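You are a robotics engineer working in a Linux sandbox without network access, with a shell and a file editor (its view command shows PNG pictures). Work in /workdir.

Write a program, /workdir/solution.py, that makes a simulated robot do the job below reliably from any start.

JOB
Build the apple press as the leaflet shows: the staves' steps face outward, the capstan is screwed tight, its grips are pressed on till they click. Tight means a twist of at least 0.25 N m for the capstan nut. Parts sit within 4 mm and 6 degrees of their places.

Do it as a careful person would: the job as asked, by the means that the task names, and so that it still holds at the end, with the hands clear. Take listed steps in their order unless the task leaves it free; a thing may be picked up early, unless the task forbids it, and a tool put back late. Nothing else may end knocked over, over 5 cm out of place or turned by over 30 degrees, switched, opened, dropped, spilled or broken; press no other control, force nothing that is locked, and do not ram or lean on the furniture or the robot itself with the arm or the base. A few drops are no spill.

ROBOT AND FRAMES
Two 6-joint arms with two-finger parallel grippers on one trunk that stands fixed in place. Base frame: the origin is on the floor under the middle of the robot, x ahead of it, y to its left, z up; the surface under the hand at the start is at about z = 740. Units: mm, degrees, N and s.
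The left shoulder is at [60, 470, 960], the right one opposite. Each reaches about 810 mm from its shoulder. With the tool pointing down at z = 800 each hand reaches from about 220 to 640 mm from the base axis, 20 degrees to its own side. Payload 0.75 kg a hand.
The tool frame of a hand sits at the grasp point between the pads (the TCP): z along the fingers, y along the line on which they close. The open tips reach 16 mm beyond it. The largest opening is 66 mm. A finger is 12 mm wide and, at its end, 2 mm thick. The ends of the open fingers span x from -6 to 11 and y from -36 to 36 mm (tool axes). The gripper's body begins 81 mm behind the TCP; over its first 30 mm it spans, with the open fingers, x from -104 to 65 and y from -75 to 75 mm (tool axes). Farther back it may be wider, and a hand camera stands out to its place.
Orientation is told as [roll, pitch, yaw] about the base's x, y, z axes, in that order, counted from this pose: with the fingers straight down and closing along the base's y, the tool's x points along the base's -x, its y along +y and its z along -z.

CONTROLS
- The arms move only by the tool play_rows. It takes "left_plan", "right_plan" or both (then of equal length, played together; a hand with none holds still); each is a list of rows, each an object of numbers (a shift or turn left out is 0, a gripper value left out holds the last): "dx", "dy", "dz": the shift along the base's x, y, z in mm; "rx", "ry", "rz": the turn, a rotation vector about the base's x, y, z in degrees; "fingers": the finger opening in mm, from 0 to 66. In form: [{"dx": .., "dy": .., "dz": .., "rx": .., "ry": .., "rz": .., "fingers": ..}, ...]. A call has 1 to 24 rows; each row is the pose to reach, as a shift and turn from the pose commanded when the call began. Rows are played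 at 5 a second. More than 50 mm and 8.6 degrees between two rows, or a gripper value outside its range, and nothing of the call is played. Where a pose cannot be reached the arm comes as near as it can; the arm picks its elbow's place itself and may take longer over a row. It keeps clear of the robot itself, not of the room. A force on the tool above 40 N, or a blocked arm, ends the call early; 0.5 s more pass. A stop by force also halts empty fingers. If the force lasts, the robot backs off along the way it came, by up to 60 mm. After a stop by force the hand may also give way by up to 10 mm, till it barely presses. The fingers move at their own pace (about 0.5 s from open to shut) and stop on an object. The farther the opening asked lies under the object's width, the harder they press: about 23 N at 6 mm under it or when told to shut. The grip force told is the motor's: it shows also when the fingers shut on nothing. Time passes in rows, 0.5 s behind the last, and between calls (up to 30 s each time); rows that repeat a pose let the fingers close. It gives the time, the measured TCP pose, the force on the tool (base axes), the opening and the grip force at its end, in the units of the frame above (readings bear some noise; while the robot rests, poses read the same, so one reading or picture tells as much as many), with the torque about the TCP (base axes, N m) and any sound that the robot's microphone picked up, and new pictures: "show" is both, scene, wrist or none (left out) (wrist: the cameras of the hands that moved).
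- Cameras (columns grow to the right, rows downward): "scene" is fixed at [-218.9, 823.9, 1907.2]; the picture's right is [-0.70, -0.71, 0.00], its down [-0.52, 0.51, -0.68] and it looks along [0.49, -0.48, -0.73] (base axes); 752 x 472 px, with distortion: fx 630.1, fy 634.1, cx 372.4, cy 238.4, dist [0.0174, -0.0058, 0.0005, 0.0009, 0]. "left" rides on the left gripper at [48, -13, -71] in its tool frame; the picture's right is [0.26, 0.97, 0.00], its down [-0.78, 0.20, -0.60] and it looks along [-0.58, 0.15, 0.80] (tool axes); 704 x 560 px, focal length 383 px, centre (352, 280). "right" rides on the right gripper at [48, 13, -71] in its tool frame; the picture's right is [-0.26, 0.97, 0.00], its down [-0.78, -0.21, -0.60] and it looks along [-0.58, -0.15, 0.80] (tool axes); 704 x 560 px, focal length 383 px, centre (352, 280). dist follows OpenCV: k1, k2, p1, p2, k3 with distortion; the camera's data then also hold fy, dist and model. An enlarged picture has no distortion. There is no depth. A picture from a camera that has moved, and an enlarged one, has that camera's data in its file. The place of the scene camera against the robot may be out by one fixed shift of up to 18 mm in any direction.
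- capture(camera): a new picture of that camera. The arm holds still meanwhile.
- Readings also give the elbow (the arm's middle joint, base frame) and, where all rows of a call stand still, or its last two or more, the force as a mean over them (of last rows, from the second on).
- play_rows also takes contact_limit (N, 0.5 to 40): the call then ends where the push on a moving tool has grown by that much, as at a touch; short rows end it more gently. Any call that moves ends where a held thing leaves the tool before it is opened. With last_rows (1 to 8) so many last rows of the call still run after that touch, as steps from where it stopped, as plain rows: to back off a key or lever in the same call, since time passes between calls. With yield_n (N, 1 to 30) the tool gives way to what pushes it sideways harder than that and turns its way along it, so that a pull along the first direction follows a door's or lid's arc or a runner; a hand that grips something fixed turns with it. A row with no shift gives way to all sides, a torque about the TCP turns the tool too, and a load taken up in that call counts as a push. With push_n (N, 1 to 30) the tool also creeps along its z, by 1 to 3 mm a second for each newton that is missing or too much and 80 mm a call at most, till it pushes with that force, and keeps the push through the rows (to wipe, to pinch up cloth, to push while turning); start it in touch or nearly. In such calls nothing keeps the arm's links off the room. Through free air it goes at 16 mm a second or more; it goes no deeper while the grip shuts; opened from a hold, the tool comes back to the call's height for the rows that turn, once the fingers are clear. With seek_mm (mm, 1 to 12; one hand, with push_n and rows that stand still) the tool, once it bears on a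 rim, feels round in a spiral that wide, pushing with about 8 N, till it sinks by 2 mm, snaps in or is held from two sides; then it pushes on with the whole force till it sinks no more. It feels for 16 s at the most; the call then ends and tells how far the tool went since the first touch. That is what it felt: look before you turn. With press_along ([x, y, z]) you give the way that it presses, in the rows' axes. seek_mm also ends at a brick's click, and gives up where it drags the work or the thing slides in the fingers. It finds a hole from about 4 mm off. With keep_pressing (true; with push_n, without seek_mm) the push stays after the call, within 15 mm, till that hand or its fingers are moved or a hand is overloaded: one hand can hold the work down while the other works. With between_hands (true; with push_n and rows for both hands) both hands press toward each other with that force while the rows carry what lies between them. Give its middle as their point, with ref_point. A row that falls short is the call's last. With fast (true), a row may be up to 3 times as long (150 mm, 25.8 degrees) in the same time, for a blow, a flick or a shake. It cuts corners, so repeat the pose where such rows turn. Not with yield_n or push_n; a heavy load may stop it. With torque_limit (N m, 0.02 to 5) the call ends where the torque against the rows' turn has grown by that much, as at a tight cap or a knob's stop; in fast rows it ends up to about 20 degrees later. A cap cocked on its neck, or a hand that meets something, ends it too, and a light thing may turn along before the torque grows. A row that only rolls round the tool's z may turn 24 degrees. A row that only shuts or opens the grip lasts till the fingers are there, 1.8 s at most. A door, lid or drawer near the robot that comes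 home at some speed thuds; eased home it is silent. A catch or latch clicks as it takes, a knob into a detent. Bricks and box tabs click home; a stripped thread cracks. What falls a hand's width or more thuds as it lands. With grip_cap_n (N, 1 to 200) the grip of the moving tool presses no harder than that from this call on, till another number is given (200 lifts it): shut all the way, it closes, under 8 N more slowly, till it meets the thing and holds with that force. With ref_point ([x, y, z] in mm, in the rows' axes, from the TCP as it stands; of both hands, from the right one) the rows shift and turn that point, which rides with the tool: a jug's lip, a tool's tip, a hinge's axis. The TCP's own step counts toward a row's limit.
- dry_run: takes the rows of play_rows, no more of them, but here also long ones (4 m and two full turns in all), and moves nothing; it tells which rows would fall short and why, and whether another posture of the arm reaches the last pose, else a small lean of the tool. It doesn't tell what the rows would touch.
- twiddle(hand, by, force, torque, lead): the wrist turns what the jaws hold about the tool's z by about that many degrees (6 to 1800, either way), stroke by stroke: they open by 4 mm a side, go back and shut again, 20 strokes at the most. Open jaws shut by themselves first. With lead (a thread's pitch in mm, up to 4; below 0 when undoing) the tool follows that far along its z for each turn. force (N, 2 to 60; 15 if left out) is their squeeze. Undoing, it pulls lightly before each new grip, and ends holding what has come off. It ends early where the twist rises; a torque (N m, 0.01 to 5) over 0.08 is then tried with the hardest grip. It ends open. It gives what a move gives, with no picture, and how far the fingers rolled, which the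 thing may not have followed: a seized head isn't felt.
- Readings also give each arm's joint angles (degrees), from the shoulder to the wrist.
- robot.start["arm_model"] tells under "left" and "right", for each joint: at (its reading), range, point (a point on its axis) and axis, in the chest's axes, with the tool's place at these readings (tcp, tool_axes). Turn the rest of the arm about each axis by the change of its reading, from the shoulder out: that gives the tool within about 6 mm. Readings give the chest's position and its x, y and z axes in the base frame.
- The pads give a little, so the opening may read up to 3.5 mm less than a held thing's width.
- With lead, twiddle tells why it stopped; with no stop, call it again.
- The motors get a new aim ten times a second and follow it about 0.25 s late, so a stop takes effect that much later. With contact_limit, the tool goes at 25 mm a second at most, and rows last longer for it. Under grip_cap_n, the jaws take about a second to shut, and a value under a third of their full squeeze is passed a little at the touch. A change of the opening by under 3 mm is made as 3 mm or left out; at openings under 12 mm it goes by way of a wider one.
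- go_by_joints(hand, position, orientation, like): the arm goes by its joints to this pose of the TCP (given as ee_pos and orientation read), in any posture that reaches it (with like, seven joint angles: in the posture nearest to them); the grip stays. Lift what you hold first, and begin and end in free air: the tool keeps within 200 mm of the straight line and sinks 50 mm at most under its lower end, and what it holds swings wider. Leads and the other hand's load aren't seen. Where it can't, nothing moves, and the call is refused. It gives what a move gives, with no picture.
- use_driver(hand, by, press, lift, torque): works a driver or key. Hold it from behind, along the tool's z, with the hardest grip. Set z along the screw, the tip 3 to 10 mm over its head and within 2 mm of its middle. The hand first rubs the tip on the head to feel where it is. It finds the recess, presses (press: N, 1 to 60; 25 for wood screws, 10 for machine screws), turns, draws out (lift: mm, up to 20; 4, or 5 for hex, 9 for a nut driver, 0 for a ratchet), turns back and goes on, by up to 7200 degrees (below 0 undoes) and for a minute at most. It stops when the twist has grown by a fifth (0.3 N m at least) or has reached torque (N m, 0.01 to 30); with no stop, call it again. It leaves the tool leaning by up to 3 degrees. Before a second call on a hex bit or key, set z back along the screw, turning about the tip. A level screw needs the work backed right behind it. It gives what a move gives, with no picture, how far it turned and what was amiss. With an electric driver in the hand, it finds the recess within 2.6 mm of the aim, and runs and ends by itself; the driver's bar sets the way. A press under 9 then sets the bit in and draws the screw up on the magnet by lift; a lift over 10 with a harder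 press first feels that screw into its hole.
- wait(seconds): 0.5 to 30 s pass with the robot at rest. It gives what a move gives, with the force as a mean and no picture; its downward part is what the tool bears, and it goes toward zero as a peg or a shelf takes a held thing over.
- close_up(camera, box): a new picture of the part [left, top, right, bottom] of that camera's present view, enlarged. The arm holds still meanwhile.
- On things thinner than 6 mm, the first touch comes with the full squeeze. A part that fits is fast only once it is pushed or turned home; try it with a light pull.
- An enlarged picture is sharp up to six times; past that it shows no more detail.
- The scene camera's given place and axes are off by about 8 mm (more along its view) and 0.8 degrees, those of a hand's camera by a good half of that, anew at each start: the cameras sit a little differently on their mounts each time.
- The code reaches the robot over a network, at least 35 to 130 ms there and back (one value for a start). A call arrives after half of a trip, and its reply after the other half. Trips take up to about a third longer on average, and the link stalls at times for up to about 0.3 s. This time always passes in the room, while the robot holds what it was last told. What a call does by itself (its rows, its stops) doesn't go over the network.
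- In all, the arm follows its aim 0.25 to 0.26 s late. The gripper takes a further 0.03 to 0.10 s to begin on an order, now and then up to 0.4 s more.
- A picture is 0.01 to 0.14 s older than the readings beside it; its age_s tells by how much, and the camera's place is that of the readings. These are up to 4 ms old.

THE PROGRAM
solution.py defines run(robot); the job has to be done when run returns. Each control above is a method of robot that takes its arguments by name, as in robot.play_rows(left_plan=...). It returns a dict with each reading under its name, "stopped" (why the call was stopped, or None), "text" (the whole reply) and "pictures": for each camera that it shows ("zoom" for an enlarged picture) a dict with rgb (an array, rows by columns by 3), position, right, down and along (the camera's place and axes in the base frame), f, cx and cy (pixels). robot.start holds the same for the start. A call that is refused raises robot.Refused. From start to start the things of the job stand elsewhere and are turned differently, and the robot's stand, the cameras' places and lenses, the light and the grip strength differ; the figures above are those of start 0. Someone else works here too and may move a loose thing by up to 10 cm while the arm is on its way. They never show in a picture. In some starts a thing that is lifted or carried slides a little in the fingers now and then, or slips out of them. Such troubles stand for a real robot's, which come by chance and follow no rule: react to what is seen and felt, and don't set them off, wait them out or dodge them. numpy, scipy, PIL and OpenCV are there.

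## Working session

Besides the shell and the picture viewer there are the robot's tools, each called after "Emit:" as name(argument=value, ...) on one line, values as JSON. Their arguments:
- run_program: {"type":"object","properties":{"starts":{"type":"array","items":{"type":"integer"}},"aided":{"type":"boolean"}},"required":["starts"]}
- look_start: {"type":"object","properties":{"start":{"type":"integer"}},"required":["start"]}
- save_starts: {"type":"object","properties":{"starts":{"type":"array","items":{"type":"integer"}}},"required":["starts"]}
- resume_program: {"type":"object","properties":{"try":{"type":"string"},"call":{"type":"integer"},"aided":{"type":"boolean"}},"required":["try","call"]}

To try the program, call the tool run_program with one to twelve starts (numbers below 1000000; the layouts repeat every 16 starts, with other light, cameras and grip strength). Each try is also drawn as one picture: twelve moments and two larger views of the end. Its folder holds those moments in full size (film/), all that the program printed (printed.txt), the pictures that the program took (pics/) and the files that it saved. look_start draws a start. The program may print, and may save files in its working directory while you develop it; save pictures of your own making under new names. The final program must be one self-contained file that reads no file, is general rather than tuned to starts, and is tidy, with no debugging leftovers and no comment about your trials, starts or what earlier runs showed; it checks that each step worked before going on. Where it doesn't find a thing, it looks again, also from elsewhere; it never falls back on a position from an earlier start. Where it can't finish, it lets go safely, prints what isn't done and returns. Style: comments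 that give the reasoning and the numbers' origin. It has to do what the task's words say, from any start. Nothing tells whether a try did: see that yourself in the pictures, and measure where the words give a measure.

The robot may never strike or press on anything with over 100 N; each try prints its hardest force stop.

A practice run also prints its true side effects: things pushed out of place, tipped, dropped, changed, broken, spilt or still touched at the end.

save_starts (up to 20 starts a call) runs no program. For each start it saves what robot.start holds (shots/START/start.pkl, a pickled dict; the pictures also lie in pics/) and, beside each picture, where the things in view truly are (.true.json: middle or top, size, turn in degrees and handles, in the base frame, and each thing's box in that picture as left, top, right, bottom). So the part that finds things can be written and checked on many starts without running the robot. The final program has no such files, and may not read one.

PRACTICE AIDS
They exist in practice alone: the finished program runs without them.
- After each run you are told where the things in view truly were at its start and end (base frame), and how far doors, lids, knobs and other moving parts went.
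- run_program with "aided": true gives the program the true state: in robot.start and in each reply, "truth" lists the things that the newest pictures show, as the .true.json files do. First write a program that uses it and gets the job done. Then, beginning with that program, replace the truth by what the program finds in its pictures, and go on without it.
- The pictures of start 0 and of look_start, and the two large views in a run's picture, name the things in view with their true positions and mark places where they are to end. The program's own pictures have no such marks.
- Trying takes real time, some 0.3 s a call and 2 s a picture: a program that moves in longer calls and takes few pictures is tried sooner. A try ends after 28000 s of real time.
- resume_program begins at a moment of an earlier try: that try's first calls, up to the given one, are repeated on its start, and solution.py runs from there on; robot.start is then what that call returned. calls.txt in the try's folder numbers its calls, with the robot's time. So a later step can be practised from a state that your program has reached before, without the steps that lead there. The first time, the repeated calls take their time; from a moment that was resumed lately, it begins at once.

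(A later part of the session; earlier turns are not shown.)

```bash
cd /workdir && for r in runs/04[0-7]_* runs/05[45]_*; do n=${r##*start}; s=$(grep -a "Trying" $r/printed.txt | sed 's/.*Trying to //' | cut -c1-110 | sort | uniq -c | tr '\n' ';'); echo "$(basename $r) L$((n%16)): $s"; done | cut -c1-420
```

```text
040_start48 L0: 
040_start51 L3: 
040_start53 L5:       1 put the hoop on the staves: the left arm was stopped: stopped in row 9 (left hand): the held thing left the to;      1 stand a stave in a slot: the stave doesn't go in.;      1 stand a stave in a slot: the stave doesn't sit in its place.;      2 stand a stave in a slot: things round the stave aren't where they were.;
040_start56 L8: 
040_start57 L9:       2 press the grip on till it clicks: the grip doesn't click.;      1 put a grip on the capstan: things round the capstan grip aren't where they were.;      1 put the hoop on the staves: the left arm was stopped: stopped in row 9 (left hand): the held thing left the to;
040_start59 L11:       1 put the hoop on the staves: the basket hoop has moved.;      1 put the hoop on the staves: things round the basket hoop aren't where they were.;
040_start60 L12:       1 put the spacer block on the spindle: things round the spacer block aren't where they were.;      1 stand a stave in a slot: the left arm finds no free way.;
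040_start63 L15:       3 put the strainer plate on the spindle: no hand can get at the strainer plate.;      1 put the strainer plate on the spindle: the left arm was stopped: stopped in row 5 (left hand): the held thing ;     10 put the strainer plate on the spindle: the strainer plate isn't to be found.;
041_start63 L15: 
042_start49 L1:       1 put the thrust collar on the spindle: the right arm was stopped: stopped in row 6 (right hand): the held thing;      4 stand a stave in a slot: injected drop.;     12 stand a stave in a slot: no hand can get at the stave.;
042_start50 L2:       1 put the spacer block on the spindle: injected drop.;      1 put the spacer block on the spindle: the right arm was stopped: stopped in row 8 (right hand): the held thing ;      5 stand a stave in a slot: injected drop.;      1 stand a stave in a slot: the left arm was stopped: stopped in row 8 (left hand): the held thing left the tool;;
042_start52 L4:       1 put the capstan nut on the spindle: injected drop.;      1 put the capstan nut on the spindle: no grasp gets the capstan nut to its place.;     12 put the capstan nut on the spindle: no hand can get at the capstan nut.;      2 put the spacer block on the spindle: injected drop.;      2 stand a stave in a slot: injected drop.;      1 stand a stave in a slot: things round the stave aren't where 
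042_start54 L6:       1 bring the parts within reach: the right arm can't reach that far.;      1 put the spacer block on the spindle: injected drop.;      1 put the thrust collar on the spindle: injected drop.;      4 stand a stave in a slot: injected drop.;      1 stand a stave in a slot: things round the stave aren't where they were.;
042_start55 L7:       1 put the thrust collar on the spindle: injected drop.;      1 put the thrust collar on the spindle: the left arm was stopped: stopped in row 7 (left hand): the held thing l;      2 stand a stave in a slot: injected drop.;
042_start58 L10:       4 put the spacer block on the spindle: injected drop.;      1 put the spacer block on the spindle: the left arm was stopped: stopped in row 10 (left hand): the held thing l;      2 put the strainer plate on the spindle: injected drop.;
042_start61 L13:       3 bring the parts within reach: injected drop.;      1 bring the parts within reach: the right arm finds no free way.;      1 bring the parts within reach: the right arm was stopped: stopped in row 6 (right hand): the held thing left th;      1 bring the parts within reach: the right hand stays 9 mm off its aim.;      1 bring the parts within reach: things round the stave aren't where they were
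042_start62 L14:       1 put the spacer block on the spindle: injected drop.;      1 put the thrust collar on the spindle: injected drop.;      4 stand a stave in a slot: injected drop.;      1 stand a stave in a slot: the left arm finds no free way.;      2 stand a stave in a slot: the stave has moved.;      2 stand a stave in a slot: things round the stave aren't where they were.;
043_start13 L13: 
044_start64 L0:       1 put the capstan nut on the spindle: things round the capstan nut aren't where they were.;      1 put the pressing board on the spindle: injected drop.;      1 put the spacer block on the spindle: injected drop.;      2 stand a stave in a slot: injected drop.;
044_start67 L3:       1 put the pressing board on the spindle: injected drop.;      1 put the pressing board on the spindle: things round the pressing board aren't where they were.;      2 put the spacer block on the spindle: injected drop.;      1 put the spacer block on the spindle: things round the spacer block aren't where they were.;      1 put the thrust collar on the spindle: injected drop.;
044_start70 L6:       1 put the pressing board on the spindle: injected drop.;      3 put the spacer block on the spindle: injected drop.;      1 stand a stave in a slot: the left arm finds no free way.;      1 stand a stave in a slot: the left hand stays 13 mm off its aim.;      1 stand a stave in a slot: the right fingers closed to 0 mm, not 11.;      6 stand a stave in a slot: the stave isn't to be found.;      4 
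044_start72 L8:       1 put the thrust collar on the spindle: injected drop.;      3 stand a stave in a slot: injected drop.;
044_start73 L9:       1 bring the parts within reach: injected drop.;      7 bring the parts within reach: no hand can get at the capstan nut.;      3 put the strainer plate on the spindle: injected drop.;      1 put the strainer plate on the spindle: the left arm was stopped: stopped in row 13 (left hand): the held thing;      1 put the strainer plate on the spindle: the strainer plate doesn't sit in its place.;    
044_start75 L11:       1 bring the parts within reach: injected drop.;      1 put the spacer block on the spindle: injected drop.;      2 stand a stave in a slot: injected drop.;     14 stand a stave in a slot: no hand can get at the stave.;
044_start77 L13:       1 press the grip on till it clicks: the grip doesn't click.;      1 put a grip on the capstan: things round the capstan grip aren't where they were.;      4 stand a stave in a slot: injected drop.;      1 stand a stave in a slot: the stave doesn't sit in its place.;      1 stand a stave in a slot: things round the stave aren't where they were.;
044_start79 L15:       1 press the grip on till it clicks: the capstan nut isn't seen on the spindle.;     12 put the capstan nut on the spindle: the capstan nut isn't to be found.;      1 put the capstan nut on the spindle: the left arm was stopped: stopped in row 13 (left hand): the held thing le;      1 put the capstan nut on the spindle: the left arm was stopped: stopped in row 8 (left hand): the held thing lef; 
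045_start85 L5: 
045_start86 L6:       1 put a grip on the capstan: the capstan grip doesn't go in.;      1 put the strainer plate on the spindle: things round the strainer plate aren't where they were.;      1 stand a stave in a slot: the stave doesn't sit in its place.;
045_start88 L8:       1 stand a stave in a slot: the stave doesn't sit in its place.;      1 try the nut with the grips on: the capstan nut doesn't get tight.;
045_start89 L9: 
045_start90 L10: 
045_start91 L11:       1 press the grip on till it clicks: the grip doesn't click.;      1 put the capstan nut on the spindle: the right arm was stopped: stopped in row 8 (right hand): the force on the;      1 put the capstan nut on the spindle: things round the capstan nut aren't where they were.;
045_start93 L13:       1 put a grip on the capstan: things round the capstan grip aren't where they were.;      1 stand a stave in a slot: the left arm finds no free way.;
045_start95 L15:      13 put the hoop on the staves: the basket hoop isn't to be found.;      1 put the hoop on the staves: the left arm was stopped: stopped in row 23 (left hand): the held thing left the t;      1 stand a stave in a slot: the left arm was stopped: stopped in row 7 (left hand): the held thing left the tool;;
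046_start95 L15:       1 put a grip on the capstan: things round the capstan grip aren't where they were.;      1 put the capstan nut on the spindle: the right arm was stopped: stopped in row 23 (right hand): the held thing ;      1 put the hoop on the staves: the basket hoop isn't to be found.;
047_start100 L4: 
047_start103 L7: 
047_start108 L12:       1 put a grip on the capstan: things round the capstan grip aren't where they were.;
047_start110 L14: 
047_start96 L0:       1 put a grip on the capstan: things round the capstan grip aren't where they were.;
047_start97 L1:       1 stand a stave in a slot: the left arm finds no free way.;      1 stand a stave in a slot: the stave doesn't go in.;      1 stand a stave in a slot: things round the stave aren't where they were.;
047_start98 L2:       1 press the grip on till it clicks: the grip doesn't click.;      1 put the spacer block on the spindle: the left arm was stopped: stopped in row 8 (left hand): the held thing le;      1 put the thrust collar on the spindle: the right arm was stopped: stopped in row 9 (right hand): the held thing;
047_start99 L3:       1 put the pressing board on the spindle: things round the pressing board aren't where they were.;
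054_start111 L15:       1 put the strainer plate on the spindle: the left arm was stopped: stopped in row 12 (left hand): the force on t;
054_start112 L0:       4 put a grip on the capstan: the capstan grip doesn't go in.;      1 put the hoop on the staves: the left arm was stopped: stopped in row 8 (left hand): the held thing left the to;      1 put the thrust collar on the spindle: things round the thrust collar aren't where they were.;
054_start113 L1: 
054_start114 L2:       1 put a grip on the capstan: the right arm was stopped: stopped in row 7 (right hand): the held thing left the t;      1 put the spacer block on the spindle: things round the spacer block aren't where they were.;
054_start115 L3:       1 put a grip on the capstan: things round the capstan grip aren't where they were.;
054_start116 L4:       1 put a grip on the capstan: things round the capstan grip aren't where they were.;      1 put the pressing board on the spindle: things round the pressing board aren't where they were.;
054_start117 L5:       1 stand a stave in a slot: things round the stave aren't where they were.;
054_start118 L6:       1 stand a stave in a slot: things round the stave aren't where they were.;
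055_start111 L15:       2 put the capstan nut on the spindle: the capstan nut can't be made out in the fingers.;      2 put the capstan nut on the spindle: things round the capstan nut aren't where they were.;      1 put the strainer plate on the spindle: the left arm was stopped: stopped in row 13 (left hand): the force on t;      1 put the strainer plate on the spindle: the left hand stays 7 mm off its aim.;      1
055_start112 L0:       1 put a grip on the capstan: the right arm was stopped: stopped in row 8 (right hand): the held thing left the t;      1 put the hoop on the staves: the left arm was stopped: stopped in row 10 (left hand): the held thing left the t;      1 put the hoop on the staves: the left arm was stopped: stopped in row 8 (left hand): the held thing left the to;
055_start118 L6:       1 stand a stave in a slot: the left arm finds no free way.;      2 stand a stave in a slot: things round the stave aren't where they were.;grep: runs/043_start13/printed.txt: No such file or directory
```

```bash
cd /workdir && cat dev/lib.py dev/rebuild.py dev/trace.py dev/r.py dev/ends.py; ls runs/055_start111 | head -60; grep -an "nut" runs/055_start111/printed.txt | cut -c1-200 | head -60
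```

```text
import sys,glob,pickle,time
sys.path.insert(0,'/workdir/dev')
for _f in sorted(glob.glob('/workdir/src/*.py')): exec(compile(open(_f).read(),_f,'exec'))
from mont import mont
np.set_printoptions(precision=2,suppress=True,linewidth=200)
def canvas(p,s=1,gamma=.7):
    im=(255*(p.image.rgb[...,::-1]/255.)**gamma).astype(np.uint8)
    return cv2.resize(im,None,fx=s,fy=s,interpolation=cv2.INTER_CUBIC)
def dots(im,uv,col,s=1,r=.9):
    for u,v in (uv+.5)*s-.5:
        if abs(u)<5000 and abs(v)<5000: cv2.circle(im,(int(u*16),int(v*16)),int(r*16),col,-1,cv2.LINE_AA,4)
    return im
def overlay(p,shape,T,im=None,s=1,lit=False,col=None,r=1.1):
    if im is None: im=canvas(p,s)
    o=Outline(p,shape,T,lit)
    if len(o.points):
        uv=o.project(T)[1];g,w,_,px=o.match(T,.6);ok=(w>.2)&(abs(g)<1.5*np.hypot(.5*px,.15))
        dots(im,uv[ok],col or (0,255,0),s,r);dots(im,uv[~ok],col or (255,0,255),s,r)
    return im
def label(im,t): cv2.putText(im,t,(4,18),0,.55,(0,255,255),1,cv2.LINE_AA);return im
def crop(im,uv,pad=25,size=470):
    lo=uv.min(0)-pad;hi=uv.max(0)+pad;c=(lo+hi)/2;h=max(hi-lo)/2;k=size/(2*h)
    return cv2.warpAffine(im,np.array([[k,0,size/2-k*c[0]],[0,k,size/2-k*c[1]]]),(size,size),flags=cv2.INTER_CUBIC)
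class FakeRobot:
    def __init__(s,n): s.start=pickle.load(open(f'/workdir/shots/{n%16}/start.pkl','rb'))
def unpack(shots): return [(h,{**d,'rgb':cv2.imdecode(d['rgb'],1)},*r) for h,d,*r in shots]
def load(run,cls=None):
    D=pickle.load(open(f'/workdir/runs/{run}/data.pkl','rb'));c=(cls or Cell)(FakeRobot(int(run.split('start')[1])))
    c.calibration.values=D['cal'];c.shots=unpack(D['shots']);return c,D
U=np.array([1,1,1,DEG,DEG,DEG])

exec(compile(open('/workdir/dev/hook.py').read(),'hook','exec'))
def ck(path):
    if not path.endswith('.pkl'): path=sorted(glob.glob(f'/workdir/runs/{path}*/ck_*.pkl'))[-1]
    return restore(None,path) if 0 else _ck(path)
def _ck(path):
    c=undump(path);c.bodies={h:Body(a) for h,a in c.arms.items()}
    upgrade(c); c.remap()
    return c
def show(ims,cols=2,scale=1.0): mont(ims,'/workdir/tmp/m.png',cols,scale)
class Plot:
    def __init__(s,x0,x1,y0,y1,size=480,title=''):
        s.b=(x0,x1,y0,y1);s.n=size;s.im=np.full((size,size,3),255,np.uint8)
        def ticks(a,b):
            st=10**np.floor(np.log10((b-a)/4)); st*=5 if (b-a)/st>20 else 2 if (b-a)/st>10 else 1
            return np.arange(np.ceil(a/st)*st,b,st)
        for x in ticks(x0,x1): cv2.line(s.im,s.px(x,y0),s.px(x,y1),(220,)*3); cv2.putText(s.im,'%g'%x,(s.px(x,y0)[0],size-4),0,.33,(0,0,0))
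        for y in ticks(y0,y1): cv2.line(s.im,s.px(x0,y),s.px(x1,y),(220,)*3); cv2.putText(s.im,'%g'%y,(2,s.px(x0,y)[1]),0,.33,(0,0,0))
        cv2.putText(s.im,title,(40,14),0,.45,(0,0,0))
    def px(s,x,y): return (int((x-s.b[0])/(s.b[1]-s.b[0])*s.n),int((s.b[3]-y)/(s.b[3]-s.b[2])*s.n))
    def dot(s,x,y,col=(0,0,0),r=2): cv2.circle(s.im,s.px(x,y),r,col,-1,cv2.LINE_AA)
import json
def pics(run,c,lo=0,hi=1e9,gap=66):
    out=[]
    for f in sorted(glob.glob(f'/workdir/runs/{run}/pics/*.json')):
        n,h=f.split('/')[-1][:-5].split('_')[:2]
        if h not in HANDS or not lo<=int(n)<=hi or f.endswith('true.json'): continue
        d=json.load(open(f)); d['rgb']=cv2.imread(f[:-4]+'png')[...,::-1].copy(); out.append((int(n),c.picture(h,d,gap)))
    return out
def calls_pics(run,c,lo=0,hi=1e9,gap=66):
    """pictures by call number"""
    caps=[int(l.split()[0]) for l in open(f'/workdir/runs/{run}/calls.txt') if l.split()[-1]=='capture']
    fs=[f for f in sorted(glob.glob(f'/workdir/runs/{run}/pics/*.json'),key=lambda f:int(f.split('/')[-1].split('_')[0])) if not f.endswith('true.json') and not f.split('/')[-1].startswith('000')]
    out=[]
    for n,f in zip(caps,fs):
        if lo<=n<=hi:
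            d=json.load(open(f)); d['rgb']=cv2.imread(f[:-4]+'png')[...,::-1].copy(); out.append((n,c.picture(f[:-5].split('_')[-1],d,gap)))
    return out
def relim(c,x0=150,x1=1000,y0=-700,y1=750,s=.6):
    h=c.relief.layers[:,0].reshape(1750,850)/4
    im=cv2.applyColorMap(np.clip(h*1.6+25*(h>0),0,255).astype(np.uint8),cv2.COLORMAP_TURBO)[y0+900:y1+900,x0-150:x1-150]
    return cv2.resize(np.ascontiguousarray(np.rot90(np.flipud(im))),None,fx=s,fy=s,interpolation=cv2.INTER_AREA)
"""Job state from a final-build run's saved pictures: rebuild(run, nut_yaw) with everything built."""
from lib import *
import json,os
def saved(run):
    out=[]
    for f in sorted(glob.glob(f'/workdir/runs/{run}/pics/*.png'),key=lambda f:int(os.path.basename(f).split('_')[0])):
        n,h=os.path.basename(f)[:-4].split('_')
        if h in HANDS: out.append((int(n),h,f))
    return out
def data_of(f):
    d=json.load(open(f[:-4]+'.json')); d['rgb']=cv2.imread(f)[...,::-1].copy(); return d
def rebuild(run,yaw):
    n=int(run.split('start')[1]); rb=Spy(type('R',(),dict(start=FakeRobot(n).start,Refused=Exception))()); c=Job(rb); cal=c.calibration
    for k,h,f in [s for s in saved(run) if s[0]>2][:26]:
        d=data_of(f); c.shots.append((h,d,OPEN)); p=c.picture(*c.shots[-1]); good=cal.count(h)
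        if good>=9: continue
        guess,doubt=c.base,cal.base_doubt(h,cal.read_joints(h,d))
        if not good:
            spot,share=c.red_disc(p)
            if share<.25: continue
            guess,doubt=pose(guess[:3,:3],np.r_[spot[:2],guess[2,3]]),spread(8,8,16,3.5,3.5,7)
            if not cal.views: cal.expect(spot)
        print(k,h,any(c.sight_base(p,guess,doubt,t) for t in (1500,6000)),end='; ')
    c.rack=c.base@shift(-120,250,-BOWL_FLOOR); c.within_reach=c.tight=True
    c.blocks=c.easel=roofs(c.base[0,3]+230,1000,-900,850,c.table+290)
    c.built=[Part(k,shift(z=z)) for k,z in ((STRAINER,0),(BOARD,14),(SPACER,42),(SPACER,68),(COLLAR,94))]+[Part(STAVE,s) for s in SLOTS]+[Part(HOOP,shift(z=STAVE_STEP))]
    nut=shift(z=NUT_SEAT)@turn(2,yaw*DEG); c.built+=[Part(NUT,nut)]+[Part(GRIP,nut@shift(x,0,BAR_TOP)) for x in (PIN_RADIUS,-PIN_RADIUS)]; c.heard['snap']=2
    c.remap(); return c
if __name__=='__main__':
    c=rebuild(sys.argv[1],float(sys.argv[2])); print(c.base, c.calibration.values[:6]/DEG)
    k,h,f=saved(sys.argv[1])[-1]; p=c.picture(h,data_of(f),OPEN); print(c.refit(c.placed(NUT)[0],p,spread(1,1,1,1,1,3)),c.placed(NUT)[0].frame)
    c.shots=deque(maxlen=60); dump('/workdir/tmp/ck_%s.pkl'%sys.argv[3],c)


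# ======== tracing
NAMES = {id(k.shape): k.name for k in KINDS.values()}; NAMES[id(BASE)] = 'base'
QUIET = [False]
_fit = fit_shape
def fit_shape(shape, pictures, guess, doubt, *a, **k):
    f = _fit(shape, pictures, guess, doubt, *a, **k)
    if not QUIET[0] and (f.share > .4 or sys._getframe(1).f_code.co_name != '<genexpr>'): print('     fit %s %s %.2f/%d' % (sys._getframe(1).f_code.co_name, NAMES[id(shape)], f.share, f.count), (f.frame - guess)[:3, 3].round(1), (step_of(f.frame @ inverse(guess))[3:] / DEG).round(1))
    return f
import sys
def wrapm(cls, name, before=None, after=None):
    f = getattr(cls, name)
    def g(s, *a, **k):
        if before: before(s, *a, **k)
        r = f(s, *a, **k)
        if after: after(s, r, *a, **k)
        return r
    setattr(cls, name, g)
def _plan(s, p, *a):
    if p is None: print('  #%d plan NONE' % s.robot.n); return
    print('  #%d plan' % s.robot.n, p.part.kind.name, p.arm.hand, 'final' if p.final else 'RELAY>%s %s' % (p.goal[:2, 3].round(), p.goal[2, :3].round(1)), '%.1f' % p.cost, 'w %.0f' % p.width, 'at', p.part.frame[:3, 3].round(), 'lean %.0f/%.0f' % (np.arccos(-p.tool[2, 2]) / DEG, np.arccos(-(p.goal @ inverse(p.in_hand))[2, 2]) / DEG))
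wrapm(Handling, 'take', before=_plan)
wrapm(Planner, 'plan_shove', after=lambda s, p, part: print('  #%d SHOVE' % s.robot.n, part.kind.name, part.middle.round(), p and (p.arm.hand, round(p.cost, 1), p.travel[:2, 3].round(), 'stave' if p.grasp else 'hand')))
wrapm(Cell, 'search', before=lambda s, k, r: (print('  #%d SEARCH' % s.robot.n, k.name, r, s.last_seen.get(k, np.eye(4))[:3, 3].round()), QUIET.__setitem__(0, True)), after=lambda s, r, k, *a: (print('  #%d SEARCHED' % s.robot.n, r, r and s.loose[-1].frame[:3, 3].round(1), r and s.loose[-1].frame[2, :3].round(2), 'cpu %.0f' % time.process_time()), QUIET.__setitem__(0, False)))
CASES = [0]
def _pin(s, r, kind, spot, pictures, ground):
    CASES[0] += 1
    if CASES[0] < 14:
        shots = s.shots; s.shots = deque(list(shots)[-min(len(pictures), 14):], maxlen=60); dump('case_%04d_%d.pkl' % (s.robot.n, CASES[0]), (s, kind, spot, r)); s.shots = shots
wrapm(Cell, 'pin_down', after=_pin)
_plaus = plausibility
def plausibility(kind, clues, relief, fit):
    m = _plaus(kind, clues, relief, fit)
    if m > .25: print('     plaus %.2f  %.2f/%d' % (m, fit.share, fit.count), len(clues), fit.frame[:3, 3].round(), fit.frame[2, :3].round(2))
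    return m
def _settle(s, r, tool, point=np.zeros(3), *a):
    e = (place(s.tool, point[None]) - place(tool, point[None]))[0]
    if norm(e * [1, 1, .4]) > 1.6: print('     settle', e.round(1))
wrapm(Arm, 'settle', after=_settle)
wrapm(Handling, 'take', after=lambda s, r, p: print('    #%d taken gap %.1f' % (s.robot.n, p.arm.gap)))
wrapm(Handling, 'insert', after=lambda s, r, p, *a: print('    #%d down' % s.robot.n, (p.arm.tool @ p.arm.held.frame - s.base @ r)[:3, 3].round(1), 'gap %.1f' % p.arm.gap))
0 and wrapm(Arm, 'felt', after=lambda s, r, point, aim: print('     felt', r.round(1), ((aim - s.joints) / DEG).round(1), s.reply[s.hand + '_contact_force']))
wrapm(Arm, 'push', after=lambda s, r, point, force: print('     push', force, s.reply[s.hand + '_contact_force'], place(s.tool, point[None])[0].round(1), s.heard))
wrapm(Job, 'wind', after=lambda s, r, *a: print('    #%d wind' % s.robot.n, r))
wrapm(Handling, 'refit', after=lambda s, r, part, *a: print('     refit', r, part.frame[:3, 3].round(1), 'yaw %.1f' % (yaw_of(part.frame) / DEG), (part.frame[:2, 2] / DEG).round(1)))
def _obs(s, r, *a):
    if r: print('    observe changed', [(p.kind.name, p.frame[:3, 3].round().tolist()) for p in s.loose if p.kind is not STAVE or abs(p.frame[2, 3] - s.table - 6) > 3], 'missing', {k.name: n for k, n in s.missing().items()})
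wrapm(Cell, 'observe', after=_obs)
_measure = measure
def measure(kind, *a):
    f = _measure(kind, *a)
    if QUIET[0] and f: print('     found', kind.name, '%.2f/%d' % (f.share, f.count), f.frame[:3, 3].round(), f.frame[2, :3].round(1))
    return f
def _ck(c, tag):
    shots = c.shots; c.shots = deque(list(shots)[-1:], maxlen=60); checkpoint(c, tag); c.shots = shots
wrapm(Handling, 'recover', before=lambda s: s.todo() and _ck(s, 'trouble'))
_todo = Job.todo
def todo(s):
    steps = _todo(s)
    def one(name, f):
        def g():
            print('== #%d t=%.0f cpu=%.0f %s (%d)' % (s.robot.n, s.robot.time, time.process_time(), name, len(steps))); QUIET[0] = s.rack is None
            if len(steps) <= STOP_AT: raise KeyboardInterrupt
            f(); _ck(s, '')
        return g
    return [(n, one(n, f)) for n, f in steps]
Job.todo = todo
# ---- injected drops: DROPS[kind name] = list of ('rise'|'carry'|'over', ...) used up one per take
DROPS = {}
def _drop(arm, when):
    q = DROPS.get(arm.held.kind.name) if arm.held else None
    if q and q[0] == when:
        q.pop(0); print('  #%d INJECTED DROP' % arm.robot.n, when, (arm.tool @ arm.held.frame)[:3, 3].round()); arm.set_fingers(OPEN if arm.gap > 25 else arm.gap + 25); raise Stopped('injected drop')
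    if q and q[0] is None and when == 'over': q.pop(0)
wrapm(Handling, 'take', after=lambda s, r, p: _drop(p.arm, 'rise'))
wrapm(Handling, 'sight_support', before=lambda s, arm, *a: _drop(arm, 'over'))
_travel = Arm.travel
def travel(s, corners, *a):
    q = DROPS.get(s.held.kind.name) if s.held else None
    if q and q[0] == 'carry':
        _travel(s, corners[:-1] + [corners[-1] + ((corners[-2] if len(corners) > 1 else s.joints) - corners[-1]) * RANDOM.uniform(.3, .7)], *a); _drop(s, 'carry')
    _travel(s, corners, *a)
Arm.travel = travel
RESUME, STOP_AT, FIX = None, -1, None
def run(robot):
    robot = Spy(robot)
    c = restore(robot, RESUME) if RESUME else Job(robot)
    if FIX: c = FIX(c)
    try: c.work()
    except KeyboardInterrupt: pass
    except Exception: traceback.print_exc(); _ck(c, 'crash')
    import resource
    dump('log.pkl', LOG); print(' ' * 2100); print('END left', len(c.todo()), 'calls', robot.n, 'cpu %.0f' % time.process_time(), 'MB', resource.getrusage(0).ru_maxrss // 1024)

def _tr(s, r, arm, picture, support):
    v = s.calibration.values; k = 12 * HANDS.index(arm.hand)
    if not arm.held: return
    tool = picture.frame @ inverse(s.calibration.mount(arm.hand))
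    print('   #%d' % s.robot.n, arm.hand, 'mount', v[k + 6:k + 9], 'base', v[24:27], 'held', arm.held.frame[:3, 3], 'middle', place(tool @ arm.held.frame, arm.held.kind.shape.middle[None])[0],
          [(t['name'][-5:], t['centre'], t['yaw'], t.get('tilt')) for t in s.robot.last.get('truth', []) if t['name'] == arm.held.kind.name and arm.held.kind is not STAVE or 'nut' in t['name'] and support])
wrapm(Handling, 'sight_support', after=_tr)
"""dev/x ends.py 054 -> last hand pictures of each try"""
from rebuild import *
ims=[]
for d in sorted(glob.glob('/workdir/runs/%s_*'%sys.argv[1])):
    run=os.path.basename(d); k,h,f=saved(run)[-1]
    im=(255*(cv2.imread(f)/255.)**.75).astype(np.uint8); ims.append(label(cv2.resize(im,None,fx=.68,fy=.68,interpolation=cv2.INTER_AREA),run+' '+str(k)))
show(ims,4)
calls.txt
case_0143_1.pkl
case_0333_2.pkl
case_0709_3.pkl
ck_0070.pkl
ck_0112.pkl
ck_0123.pkl
ck_0172.pkl
ck_0200.pkl
ck_0236.pkl
ck_0270.pkl
ck_0317.pkl
ck_0374.pkl
ck_0398.pkl
ck_0423.pkl
ck_0447.pkl
ck_0470.pkl
ck_0489.pkl
ck_0531.pkl
ck_0573.pkl
ck_0599.pkl
ck_0622.pkl
ck_0643.pkl
ck_0661.pkl
ck_0679.pkl
ck_0693.pkl
ck_0736.pkl
ck_0868.pkl
ck_0902.pkl
ck_0914.pkl
ck_0945.pkl
ck_0955.pkl
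ck_0967.pkl
ck_0969.pkl
ck_0971.pkl
film
film.png
log.pkl
pics
printed.txt
solution.py
7:     found capstan nut 0.79/343 [ 584. -318.  739.] [-0. -0.  1.]
8:     found capstan nut 0.60/230 [ 608. -309.  754.] [ 0.  1. -0.]
9:     found capstan nut 0.48/319 [ 571. -300.  743.] [ 0. -0.  1.]
19:    observe changed [('pressing board', [396.0, -116.0, 736.0]), ('strainer plate', [381.0, 149.0, 735.0]), ('basket hoop', [652.0, 462.0, 735.0]), ('capstan nut', [584.0, -318.0, 739.0]), ('spacer
321:== #622 t=1490 cpu=113 put the capstan nut on the spindle (7)
322:  #622 plan capstan nut right final 2.9 w 8 at [ 584. -318.  739.] lean 60/60
323:     fit measure capstan nut 0.82/312 [0.3 0.2 0.5] [ 0.3  0.1 -0.1]
324:     fit approach capstan nut 0.83/211 [0.5 0.4 0.1] [ 0.1 -0.   0.2]
325:     fit check_hold capstan nut 0.74/188 [-1.  -1.1 -0.9] [-2.7  2.8  0.4]
327:     fit check_hold capstan nut 0.42/185 [0.6 2.8 6.7] [ 4.8 -0.8  0. ]
328:     fit check_hold capstan nut 0.38/186 [3.6 2.7 7. ] [ 4.8 -5.1  0.1]
329:     fit check_hold capstan nut 0.39/186 [4.8 2.  7.1] [ 4.1 -7.1 -0.8]
330:Trying to put the capstan nut on the spindle: the capstan nut can't be made out in the fingers.
332:     fit check_hold capstan nut 0.43/186 [-1.6  0.1 -3.8] [-0.5  2.8  0. ]
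333:     fit check_hold capstan nut 0.23/134 [-6.8  8.1  5.7] [4.5 4.  0.3]
334:     fit check_hold capstan nut 0.27/138 [-2.5 -0.2  6.3] [ 0.5  4.6 -0.6]
335:== #652 t=1574 cpu=117 put the capstan nut on the spindle (7)
336:  #652 plan capstan nut left final 2.5 w 8 at [437. -99. 739.] lean 40/40
337:     fit measure capstan nut 0.16/318 [-1.3 -1.3  0.1] [ 0.  -0.1  0.5]
338:     fit measure capstan nut 0.17/308 [-0.5 -1.3 -0. ] [ 0.  -0.   0.7]
339:     fit measure capstan nut 0.77/327 [0.4 0.  1.2] [-0.2 -0.2 -0.1]
340:     fit measure capstan nut 0.25/219 [ 2.9 -3.8  0.5] [  0.    0.1 -14.7]
341:     fit measure capstan nut 0.28/269 [9.  6.1 0.5] [ -0.   -0.  -13.8]
342:     fit measure capstan nut 0.33/217 [-14.8   9.7  -2. ] [-0.1 -0.1 -5. ]
343:     fit measure capstan nut 0.25/276 [-13.2   0.6  -1.4] [ 0.  -0.1 -2.3]
344:     fit measure capstan nut 0.15/271 [-0.1  1.9 -0.4] [-0.   0.1 -6. ]
345:     fit measure capstan nut 0.24/326 [-11.3   7.8  -2.2] [-0.1 -0.1 -2. ]
346:     fit measure capstan nut 0.30/203 [-10.9  -1.7  -0.6] [0.  0.1 3.6]
347:     fit measure capstan nut 0.29/205 [-3.2 11.4 -1.3] [ -0.1   0.  -12.4]
348:    observe changed [('capstan grip', [429.0, -215.0, 750.0]), ('capstan grip', [590.0, -183.0, 751.0]), ('capstan nut', [430.0, -162.0, 741.0])] missing {}
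349:Trying to put the capstan nut on the spindle: things round the capstan nut aren't where they were.
351:== #661 t=1603 cpu=121 put the capstan nut on the spindle (7)
352:  #661 plan capstan nut right final 2.7 w 8 at [ 430. -162.  741.] lean 50/50
353:     fit measure capstan nut 0.74/342 [ 2.6  2.1 -1.4] [-0.  -0.1  0.6]
354:     fit approach capstan nut 0.77/257 [-0.   0.1 -0. ] [-0.  0. -0.]
355:     fit check_hold capstan nut 0.76/251 [ 0.  -0.3 -0.6] [-0.2 -1.2  0.8]
357:     fit check_hold capstan nut 0.32/239 [-6.5 -3.5 -1. ] [-0.4 -0.   5.1]
358:     fit check_hold capstan nut 0.38/257 [-8.5 -5.6 -8.4] [-7.   8.9  1.9]
359:     fit check_hold capstan nut 0.37/245 [-15.1  -9.2  -1.7] [-15.3  24.    4.6]
360:Trying to put the capstan nut on the spindle: the capstan nut can't be made out in the fingers.
362:     fit check_hold capstan nut 0.12/256 [-0.1  0.2  0.2] [ 0.3 -0.2  0.1]
363:     fit check_hold capstan nut 0.13/256 [-0.1  0.3 -0.4] [ 1.  -0.2 -0.1]
364:     fit check_hold capstan nut 0.13/256 [-0.1  0.6 -0.7] [ 1.5 -0.2 -0. ]
366:== #688 t=1679 cpu=124 put the capstan nut on the spindle (7)
367:  #688 plan capstan nut right final 2.3 w 8 at [ 541. -446.  739.] lean 50/50
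368:     fit measure capstan nut 0.16/316 [ 1.7 -1.3 -1.1] [-0.  -0.   0.5]
369:     fit measure capstan nut 0.16/325 [ 0.9 -1.4 -0.3] [-0.   0.   0.8]
370:Trying to put the capstan nut on the spindle: things round the capstan nut aren't where they were.
372:== #693 t=1695 cpu=126 put the capstan nut on the spindle (7)
373:  #693 SEARCH capstan nut (110, 220) [ 541. -446.  739.]
376:  #709 plan capstan nut right final 2.5 w 8 at [ 440. -473.  739.] lean 50/50
377:     fit measure capstan nut 0.67/324 [-0.9  0.5 -1.3] [-0.   0.1  0.1]
378:     fit approach capstan nut 0.71/148 [ 0.  -0.4  0.7] [ 0.   0.  -0.3]
379:     fit check_hold capstan nut 0.72/174 [ 0.2 -0.2  1.2] [ 0.3 -1.  -0.3]
381:     fit check_hold capstan nut 0.78/196 [ 1.5  7.4 -1.4] [ 3.4 -0.8  4.9]
383:   #724 right mount [-4.53 -0.73 -5.89] base [528.61 106.13 791.47] held [-19.04  59.75  36.24] middle [531.19 112.52 942.65] [('n nut', [538.0, 106.0, 944.0], -10.0, 5)]
384:     fit check_hold capstan nut 0.78/195 [ 0.1  0.  -0. ] [-0.2 -0.1  0.2]
386:   #726 right mount [-4.53 -0.73 -5.89] base [528.61 106.13 791.47] held [-19.01  59.85  36.29] middle [529.37 105.62 938.16] [('n nut', [536.0, 100.0, 940.0], -15.0, 2)]
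388:     fit refit capstan nut 0.79/177 [ 0.  -0.1 -0.5] [ 0.1 -1.1 -1.2]
391:== #736 t=1800 cpu=134 screw the capstan nut tight (6)
```

```bash
cd /workdir && grep -a -A14 "plan capstan nut" runs/03[6-9]_*/printed.txt runs/04[0-6]_*/printed.txt runs/055*/printed.txt | grep -a "plan capstan nut\|check_hold capstan nut\|Trying" | sed 's/runs.//; s/.printed.txt.//; s/fit check_hold capstan nut//; s/plan capstan nut//' | awk '{ if ($0 ~ /final|RELAY/) printf "\n%s", substr($0,1,100); else {sub(/^[0-9_a-z]+ +/,""); gsub(/ +/," "); printf " | %s", substr($0,1,48)} }' | cut -c1-250
```

```text
038_start38  #501  right final 0.9 w 8 at [ 598. -169.  739.] lean 20/20 | 0.47/72 [-0.3 -0.3 -1.1] [-1.1 0.5 0.2] | 0.70/86 [ -8.1 -4. -15.7] [-10.8 11. 3. ] | 0.68/87 [-0.1 0.8 0.1] [ 0.1 -0.2 0.8]
038_start40  #512  right final 0.9 w 8 at [ 669. -563.  739.] lean 30/30 | 0.58/59 [-0.3 0.4 0.1] [ 0.4 0.6 -0.1]
038_start42  #451  right final 1.5 w 8 at [ 565. -102.  740.] lean 50/50 | 038_start42Trying to put the capstan nut on the 
038_start42  #474  right final 1.2 w 8 at [ 565. -104.  742.] lean 50/50 | 0.72/89 [ 0. -2. -1.] [-1. 0.5 -1.7] | 0.72/86 [-0.9 -1.3 -2.9] [-2.1 1.5 -0.1] | 0.74/87 [-0.1 -0.2 -0.4] [-0.5 0.1 0. ]
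038_start43  #529  right final 1.7 w 8 at [557. -93. 740.] lean 60/60 | 0.14/72 [-0.4 0.7 2.7] [ 0.7 0.5 -0.2] | 0.30/164 [ -0.4 -28.6 -32.1] [-41.5 1.2 -0.7] | 0.35/158 [ 3.7 -33.2 -28. ] [-35.2 -0.2 -3.6] | 038_start43Trying to put the capstan nut 
038_start43  #585  right final 1.3 w 8 at [ 653. -258.  739.] lean 50/50 | 0.61/73 [-2.8 -1.3 -6.4] [-6. 1.4 2.3] | 0.63/83 [ 0.1 -0. -0.3] [-0.6 -0.4 0. ]
038_start44  #417  right final 1.5 w 8 at [ 597. -213.  740.] lean 50/50 | 0.28/174 [-0.6 2.2 4.2] [0.3 0.3 2.1] | 0.40/176 [-8.1 3.5 5.5] [-1.1 5.8 5.4] | 0.37/142 [-8.6 -0.4 5.2] [-1.4 8.4 1.5] | 038_start44Trying to put the capstan nut on the  | 0
038_start44  #441  right final 1.0 w 8 at [ 521. -361.  740.] lean 40/40 | 038_start44Trying to put the capstan nut on the 
038_start44  #443  right final 1.6 w 8 at [ 421. -333.  739.] lean 60/60 | 038_start44Trying to put the capstan nut on the 
038_start44  #448  right final 1.3 w 8 at [ 420. -332.  739.] lean 40/40 | 0.68/183 [ 0.3 -0.8 0.4] [ 1.7 -0.4 -2.3] | 0.70/177 [ 0. 0.1 -0. ] [ 0.2 -0. -0.1]
038_start45  #599  right final 0.8 w 8 at [ 597. -311.  739.] lean 20/20 | 0.66/79 [-0.4 -1.6 -2.4] [-1.9 1.9 -0.6] | 0.66/75 [-0. -0.1 -0. ] [-0.1 0.1 -0.1]
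040_start48  #425  right final 3.3 w 8 at [586.  16. 738.] lean 60/60 | 0.80/186 [-2.3 -1.5 -1.8] [-2.2 3. -0.6] | 0.80/189 [-0.1 -0.1 -0. ] [-0.2 0.2 -0.5]
040_start51  #389  right final 3.3 w 8 at [ 348. -254.  741.] lean 50/50 | 0.71/194 [0.3 0.3 0.4] [-0.7 0.1 0.5]
040_start53  #704  right final 1.7 w 30 at [ 562. -268.  739.] lean 40/40 | 0.77/203 [0.4 0.2 1.1] [ 0.4 -0.1 0.3]
040_start56  #513  right final 1.1 w 30 at [ 671. -564.  738.] lean 30/30 | 0.71/219 [-0.8 -0.3 0.3] [-0.1 -0.3 -0.2]
040_start57  #191  left RELAY>[445. 650.] [0. 0. 1.] 8.0 w 30 at [615.  30. 740.] lean 40/40 | 0.80/180 [ 0.1 0.6 -0.7] [-0. -0. -0.5]
040_start57  #596  left final 0.9 w 30 at [446. 649. 740.] lean 20/20 | 0.76/221 [ 0. 0.1 -0.1] [ 0.8 -0.4 -0. ]
040_start59  #426  right final 2.3 w 30 at [557. -94. 740.] lean 50/50 | 0.86/161 [-0.7 -0.6 -0.1] [-0.2 -0.2 0. ]
040_start60  #473  right final 2.4 w 30 at [ 598. -213.  739.] lean 50/50 | 0.80/215 [-0.4 0.3 0.2] [-0.3 0. -0.1]
042_start50  #792  right final 1.3 w 30 at [ 578. -211.  740.] lean 40/40 | 0.79/179 [-0.5 0.2 0.2] [-0. -0.1 0.4] | 0.80/177 [-0. -0.1 0. ] [-0.1 -0.4 -0.1]
042_start52  #614  right final 2.4 w 8 at [594. -85. 741.] lean 60/60 | 0.67/168 [-1.6 -1.7 0.1] [-0.4 1.2 -1.2] | 042_start52Trying to put the capstan nut on the 
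042_start54  #693  right final 1.1 w 30 at [ 597. -169.  739.] lean 30/30 | 0.76/271 [ 0.2 -0.6 0.4] [0.1 0. 0.3] | 0.78/270 [ 0.1 0. -0. ] [-0. -0.1 0.1]
042_start55  #560  right final 4.1 w 8 at [575.  21. 739.] lean 60/60 | 0.76/188 [ 0. -0.5 0.2] [ 0.1 -0.6 -0.3] | 0.71/180 [-1.7 -1.4 -1.1] [-2.2 1.5 0.7] | 0.74/181 [-0.7 0. -0.9] [-0.6 3.2 -0.6]
042_start61  #876  right final 1.0 w 30 at [ 595. -310.  739.] lean 30/30 | 0.78/217 [-0.1 -0.4 0.4] [-0.2 -0.4 -0. ] | 0.80/217 [-0.2 -0.1 0.1] [0.2 0.2 0.1]
042_start62  #812  right final 3.2 w 8 at [653. -83. 738.] lean 60/60 | 0.68/262 [-0.4 -0.1 -0.5] [ 0. -0.5 0.5] | 0.70/261 [-0.2 -0.7 -0.1] [-1. -0.2 0.2] | 0.70/282 [2.5 0.8 0.4] [ 1.1 -1.4 -1.6] | 0.71/281 [ 0.4 0.1 -0.1] [-0.1 -1.1 -0.1]
044_start64  #606  right final 3.6 w 8 at [586.  17. 738.] lean 60/60 | 044_start64Trying to put the capstan nut on the 
044_start64  #614  right final 3.2 w 8 at [581. -73. 737.] lean 60/60 | 0.72/160 [-1. 0.1 -0.3] [-0.2 0.1 -0.6] | 0.71/148 [ 0.1 -0.1 -0.2] [-0.2 0. -0.4]
044_start67  #552  right final 3.4 w 8 at [ 349. -255.  741.] lean 50/50 | 0.77/192 [0.4 0.1 0.4] [-0.2 -0.5 -0.3] | 0.75/194 [-0.2 3.4 -0.5] [0.7 0. 2.6] | 0.77/194 [-0.2 -0.5 -0.1] [-0.2 0.3 -0.3]
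044_start70  #1063  right final 1.4 w 30 at [ 596. -170.  739.] lean 30/30 | 0.78/229 [0.4 0.6 0. ] [0.1 0. 0.1] | 0.78/231 [-0. 0.1 -0. ] [ 0.1 0.2 -0. ]
044_start72  #723  right final 1.4 w 30 at [ 669. -564.  739.] lean 30/30 | 0.77/247 [ 0.2 -0. -0.1] [-0.1 -0. 0.1] | 0.75/244 [-0. 0.1 -0. ] [ 0.3 0.2 -0. ]
044_start77  #636  right final 1.3 w 30 at [ 595. -312.  739.] lean 30/30 | 0.80/233 [-0. -0.4 0.8] [-0.1 -0.3 -0.1] | 0.79/233 [-0. 0.2 -0.1] [0.3 0.2 0.1]
044_start79  #577  right final 2.9 w 8 at [ 584. -318.  738.] lean 60/60 | 0.82/179 [ 0.3 -1. -1.2] [-0.6 -0.7 -0.3] | 0.80/166 [ 0.3 -0.2 -0.3] [-0.3 -0.5 -0.1]
044_start79  #934  left final 1.9 w 8 at [528. 105. 893.] lean 20/20 | 044_start79Trying to put the capstan nut on the 
044_start79  #976  left final 1.7 w 8 at [528. 106. 895.] lean 40/40 | 044_start79Trying to put the capstan nut on the 
045_start85  #456  right final 1.9 w 30 at [ 562. -268.  738.] lean 40/40 | 0.80/184 [-1.2 -0. 0.3] [-0.1 -0.3 0.6] | 0.79/185 [-0. 0. -0.] [ 0. 0.3 -0. ]
045_start86  #499  right final 1.4 w 30 at [ 596. -170.  740.] lean 30/30 | 0.76/275 [0.3 0.4 0.1] [ 0.3 -0.1 0.3] | 0.78/276 [-0.1 -0.1 0.1] [-0.1 -0. -0. ]
045_start88  #614  right final 1.4 w 30 at [ 671. -562.  739.] lean 30/30 | 0.82/270 [ 0. -0.1 0.9] [-0.1 0. 0.2] | 0.75/271 [ 0.2 0.4 -0.2] [0.4 0.2 0.1]
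045_start89  #577  right RELAY>[385.   5.] [0. 0. 1.] 6.3 w 8 at [612.  24. 739.] lean 50/50 | 0.77/129 [ 0. -0.2 1.3] [-0.5 -1.1 -0.1] | 0.79/130 [ 0.2 -0.3 -0.2] [-0.3 -0.5 -0.2]
045_start89  #599  left final 1.3 w 30 at [386.   5. 741.] lean 20/20 | 0.78/192 [-0.3 -0.2 -0.5] [-0.1 0.4 -0.5] | 0.77/191 [ 0. 0. -0.1] [0.1 0.1 0.1]
045_start90  #449  right final 2.9 w 8 at [ 565. -103.  739.] lean 60/60 | 0.66/147 [-1.2 0.2 0.1] [-0.8 -0.2 1. ] | 0.69/148 [ 0.1 0.1 -0.1] [ 0.2 -0. 0.2]
045_start91  #446  right final 2.5 w 30 at [555. -94. 739.] lean 50/50 | 0.85/192 [ 0.6 0.5 -0.3] [ 0.1 -0.1 0.1] | 0.87/189 [-0.1 -0.1 -0. ] [0. 0. 0.] | 045_start91Trying to put the capstan nut on the  | 0.84/195 [ 0.5 -0.3 -0.3] [-0.3 -0.8 -0.2]
045_start91  #479  left final 1.3 w 30 at [329. -66. 739.] lean 30/30 | 045_start91Trying to put the capstan nut on the 
045_start91  #487  left final 1.1 w 30 at [ 300. -120.  739.] lean 30/30 | 0.78/223 [-0.2 0.3 -0.3] [-0.3 0. 0.2] | 0.77/227 [-0.1 0.2 0.1] [ 0.2 0. -0. ]
045_start93  #517  right final 1.3 w 30 at [ 596. -310.  739.] lean 30/30 | 0.80/253 [0.1 0.4 0.2] [ 0.2 -0.2 0.2] | 0.78/254 [-0. -0. -0.] [-0.1 -0. 0.1]
046_start95  #496  right final 2.9 w 8 at [ 584. -318.  739.] lean 60/60 | 0.75/186 [-0.2 -0.1 -0.7] [ 0.2 -0.8 -0.1] | 046_start95Trying to put the capstan nut on the 
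046_start95  #524  left final 2.6 w 8 at [492. -44. 739.] lean 30/30 | 0.79/220 [-0.3 0.4 -0.4] [-1. -0. 0.1] | 0.71/230 [-0.4 -0.9 -5.5] [ 2.8 2.2 -2.1] | 0.71/234 [-0. 0.1 -0. ] [ 0.4 0.1 -0.1]
055_start111  #622  right final 2.9 w 8 at [ 584. -318.  739.] lean 60/60 | 0.74/188 [-1. -1.1 -0.9] [-2.7 2.8 0.4] | 0.42/185 [0.6 2.8 6.7] [ 4.8 -0.8 0. ] | 0.38/186 [3.6 2.7 7. ] [ 4.8 -5.1 0.1] | 0.39/186 [4.8 2. 7.1] [ 4.1 -7.1 -0.8] | 055_start
055_start111  #652  left final 2.5 w 8 at [437. -99. 739.] lean 40/40 | 055_start111Trying to put the capstan nut on the
055_start111  #661  right final 2.7 w 8 at [ 430. -162.  741.] lean 50/50 | 0.76/251 [ 0. -0.3 -0.6] [-0.2 -1.2 0.8] | 0.32/239 [-6.5 -3.5 -1. ] [-0.4 -0. 5.1] | 0.38/257 [-8.5 -5.6 -8.4] [-7. 8.9 1.9] | 0.37/245 [-15.1 -9.2 -1.7] [-15.3 24. 4.6] | 0
055_start111  #688  right final 2.3 w 8 at [ 541. -446.  739.] lean 50/50 | 055_start111Trying to put the capstan nut on the
055_start111  #709  right final 2.5 w 8 at [ 440. -473.  739.] lean 50/50 | 0.72/174 [ 0.2 -0.2 1.2] [ 0.3 -1. -0.3] | 0.78/196 [ 1.5 7.4 -1.4] [ 3.4 -0.8 4.9] | 0.78/195 [ 0.1 0. -0. ] [-0.2 -0.1 0.2]
055_start112  #507  right final 3.5 w 8 at [586.  18. 738.] lean 60/60 | 0.70/191 [-5.3 0. -0.6] [-0.1 1.7 2.4] | 0.79/190 [ 0.3 0.3 -0.1] [-0.2 0.2 -0.3]
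055_start118  #501  right final 1.4 w 30 at [ 595. -170.  739.] lean 30/30 | 0.78/266 [-0.1 -0.2 0. ] [ 0.1 -0.3 0.1] | 0.80/265 [ 0. -0. 0.] [-0. -0. 0.]
```

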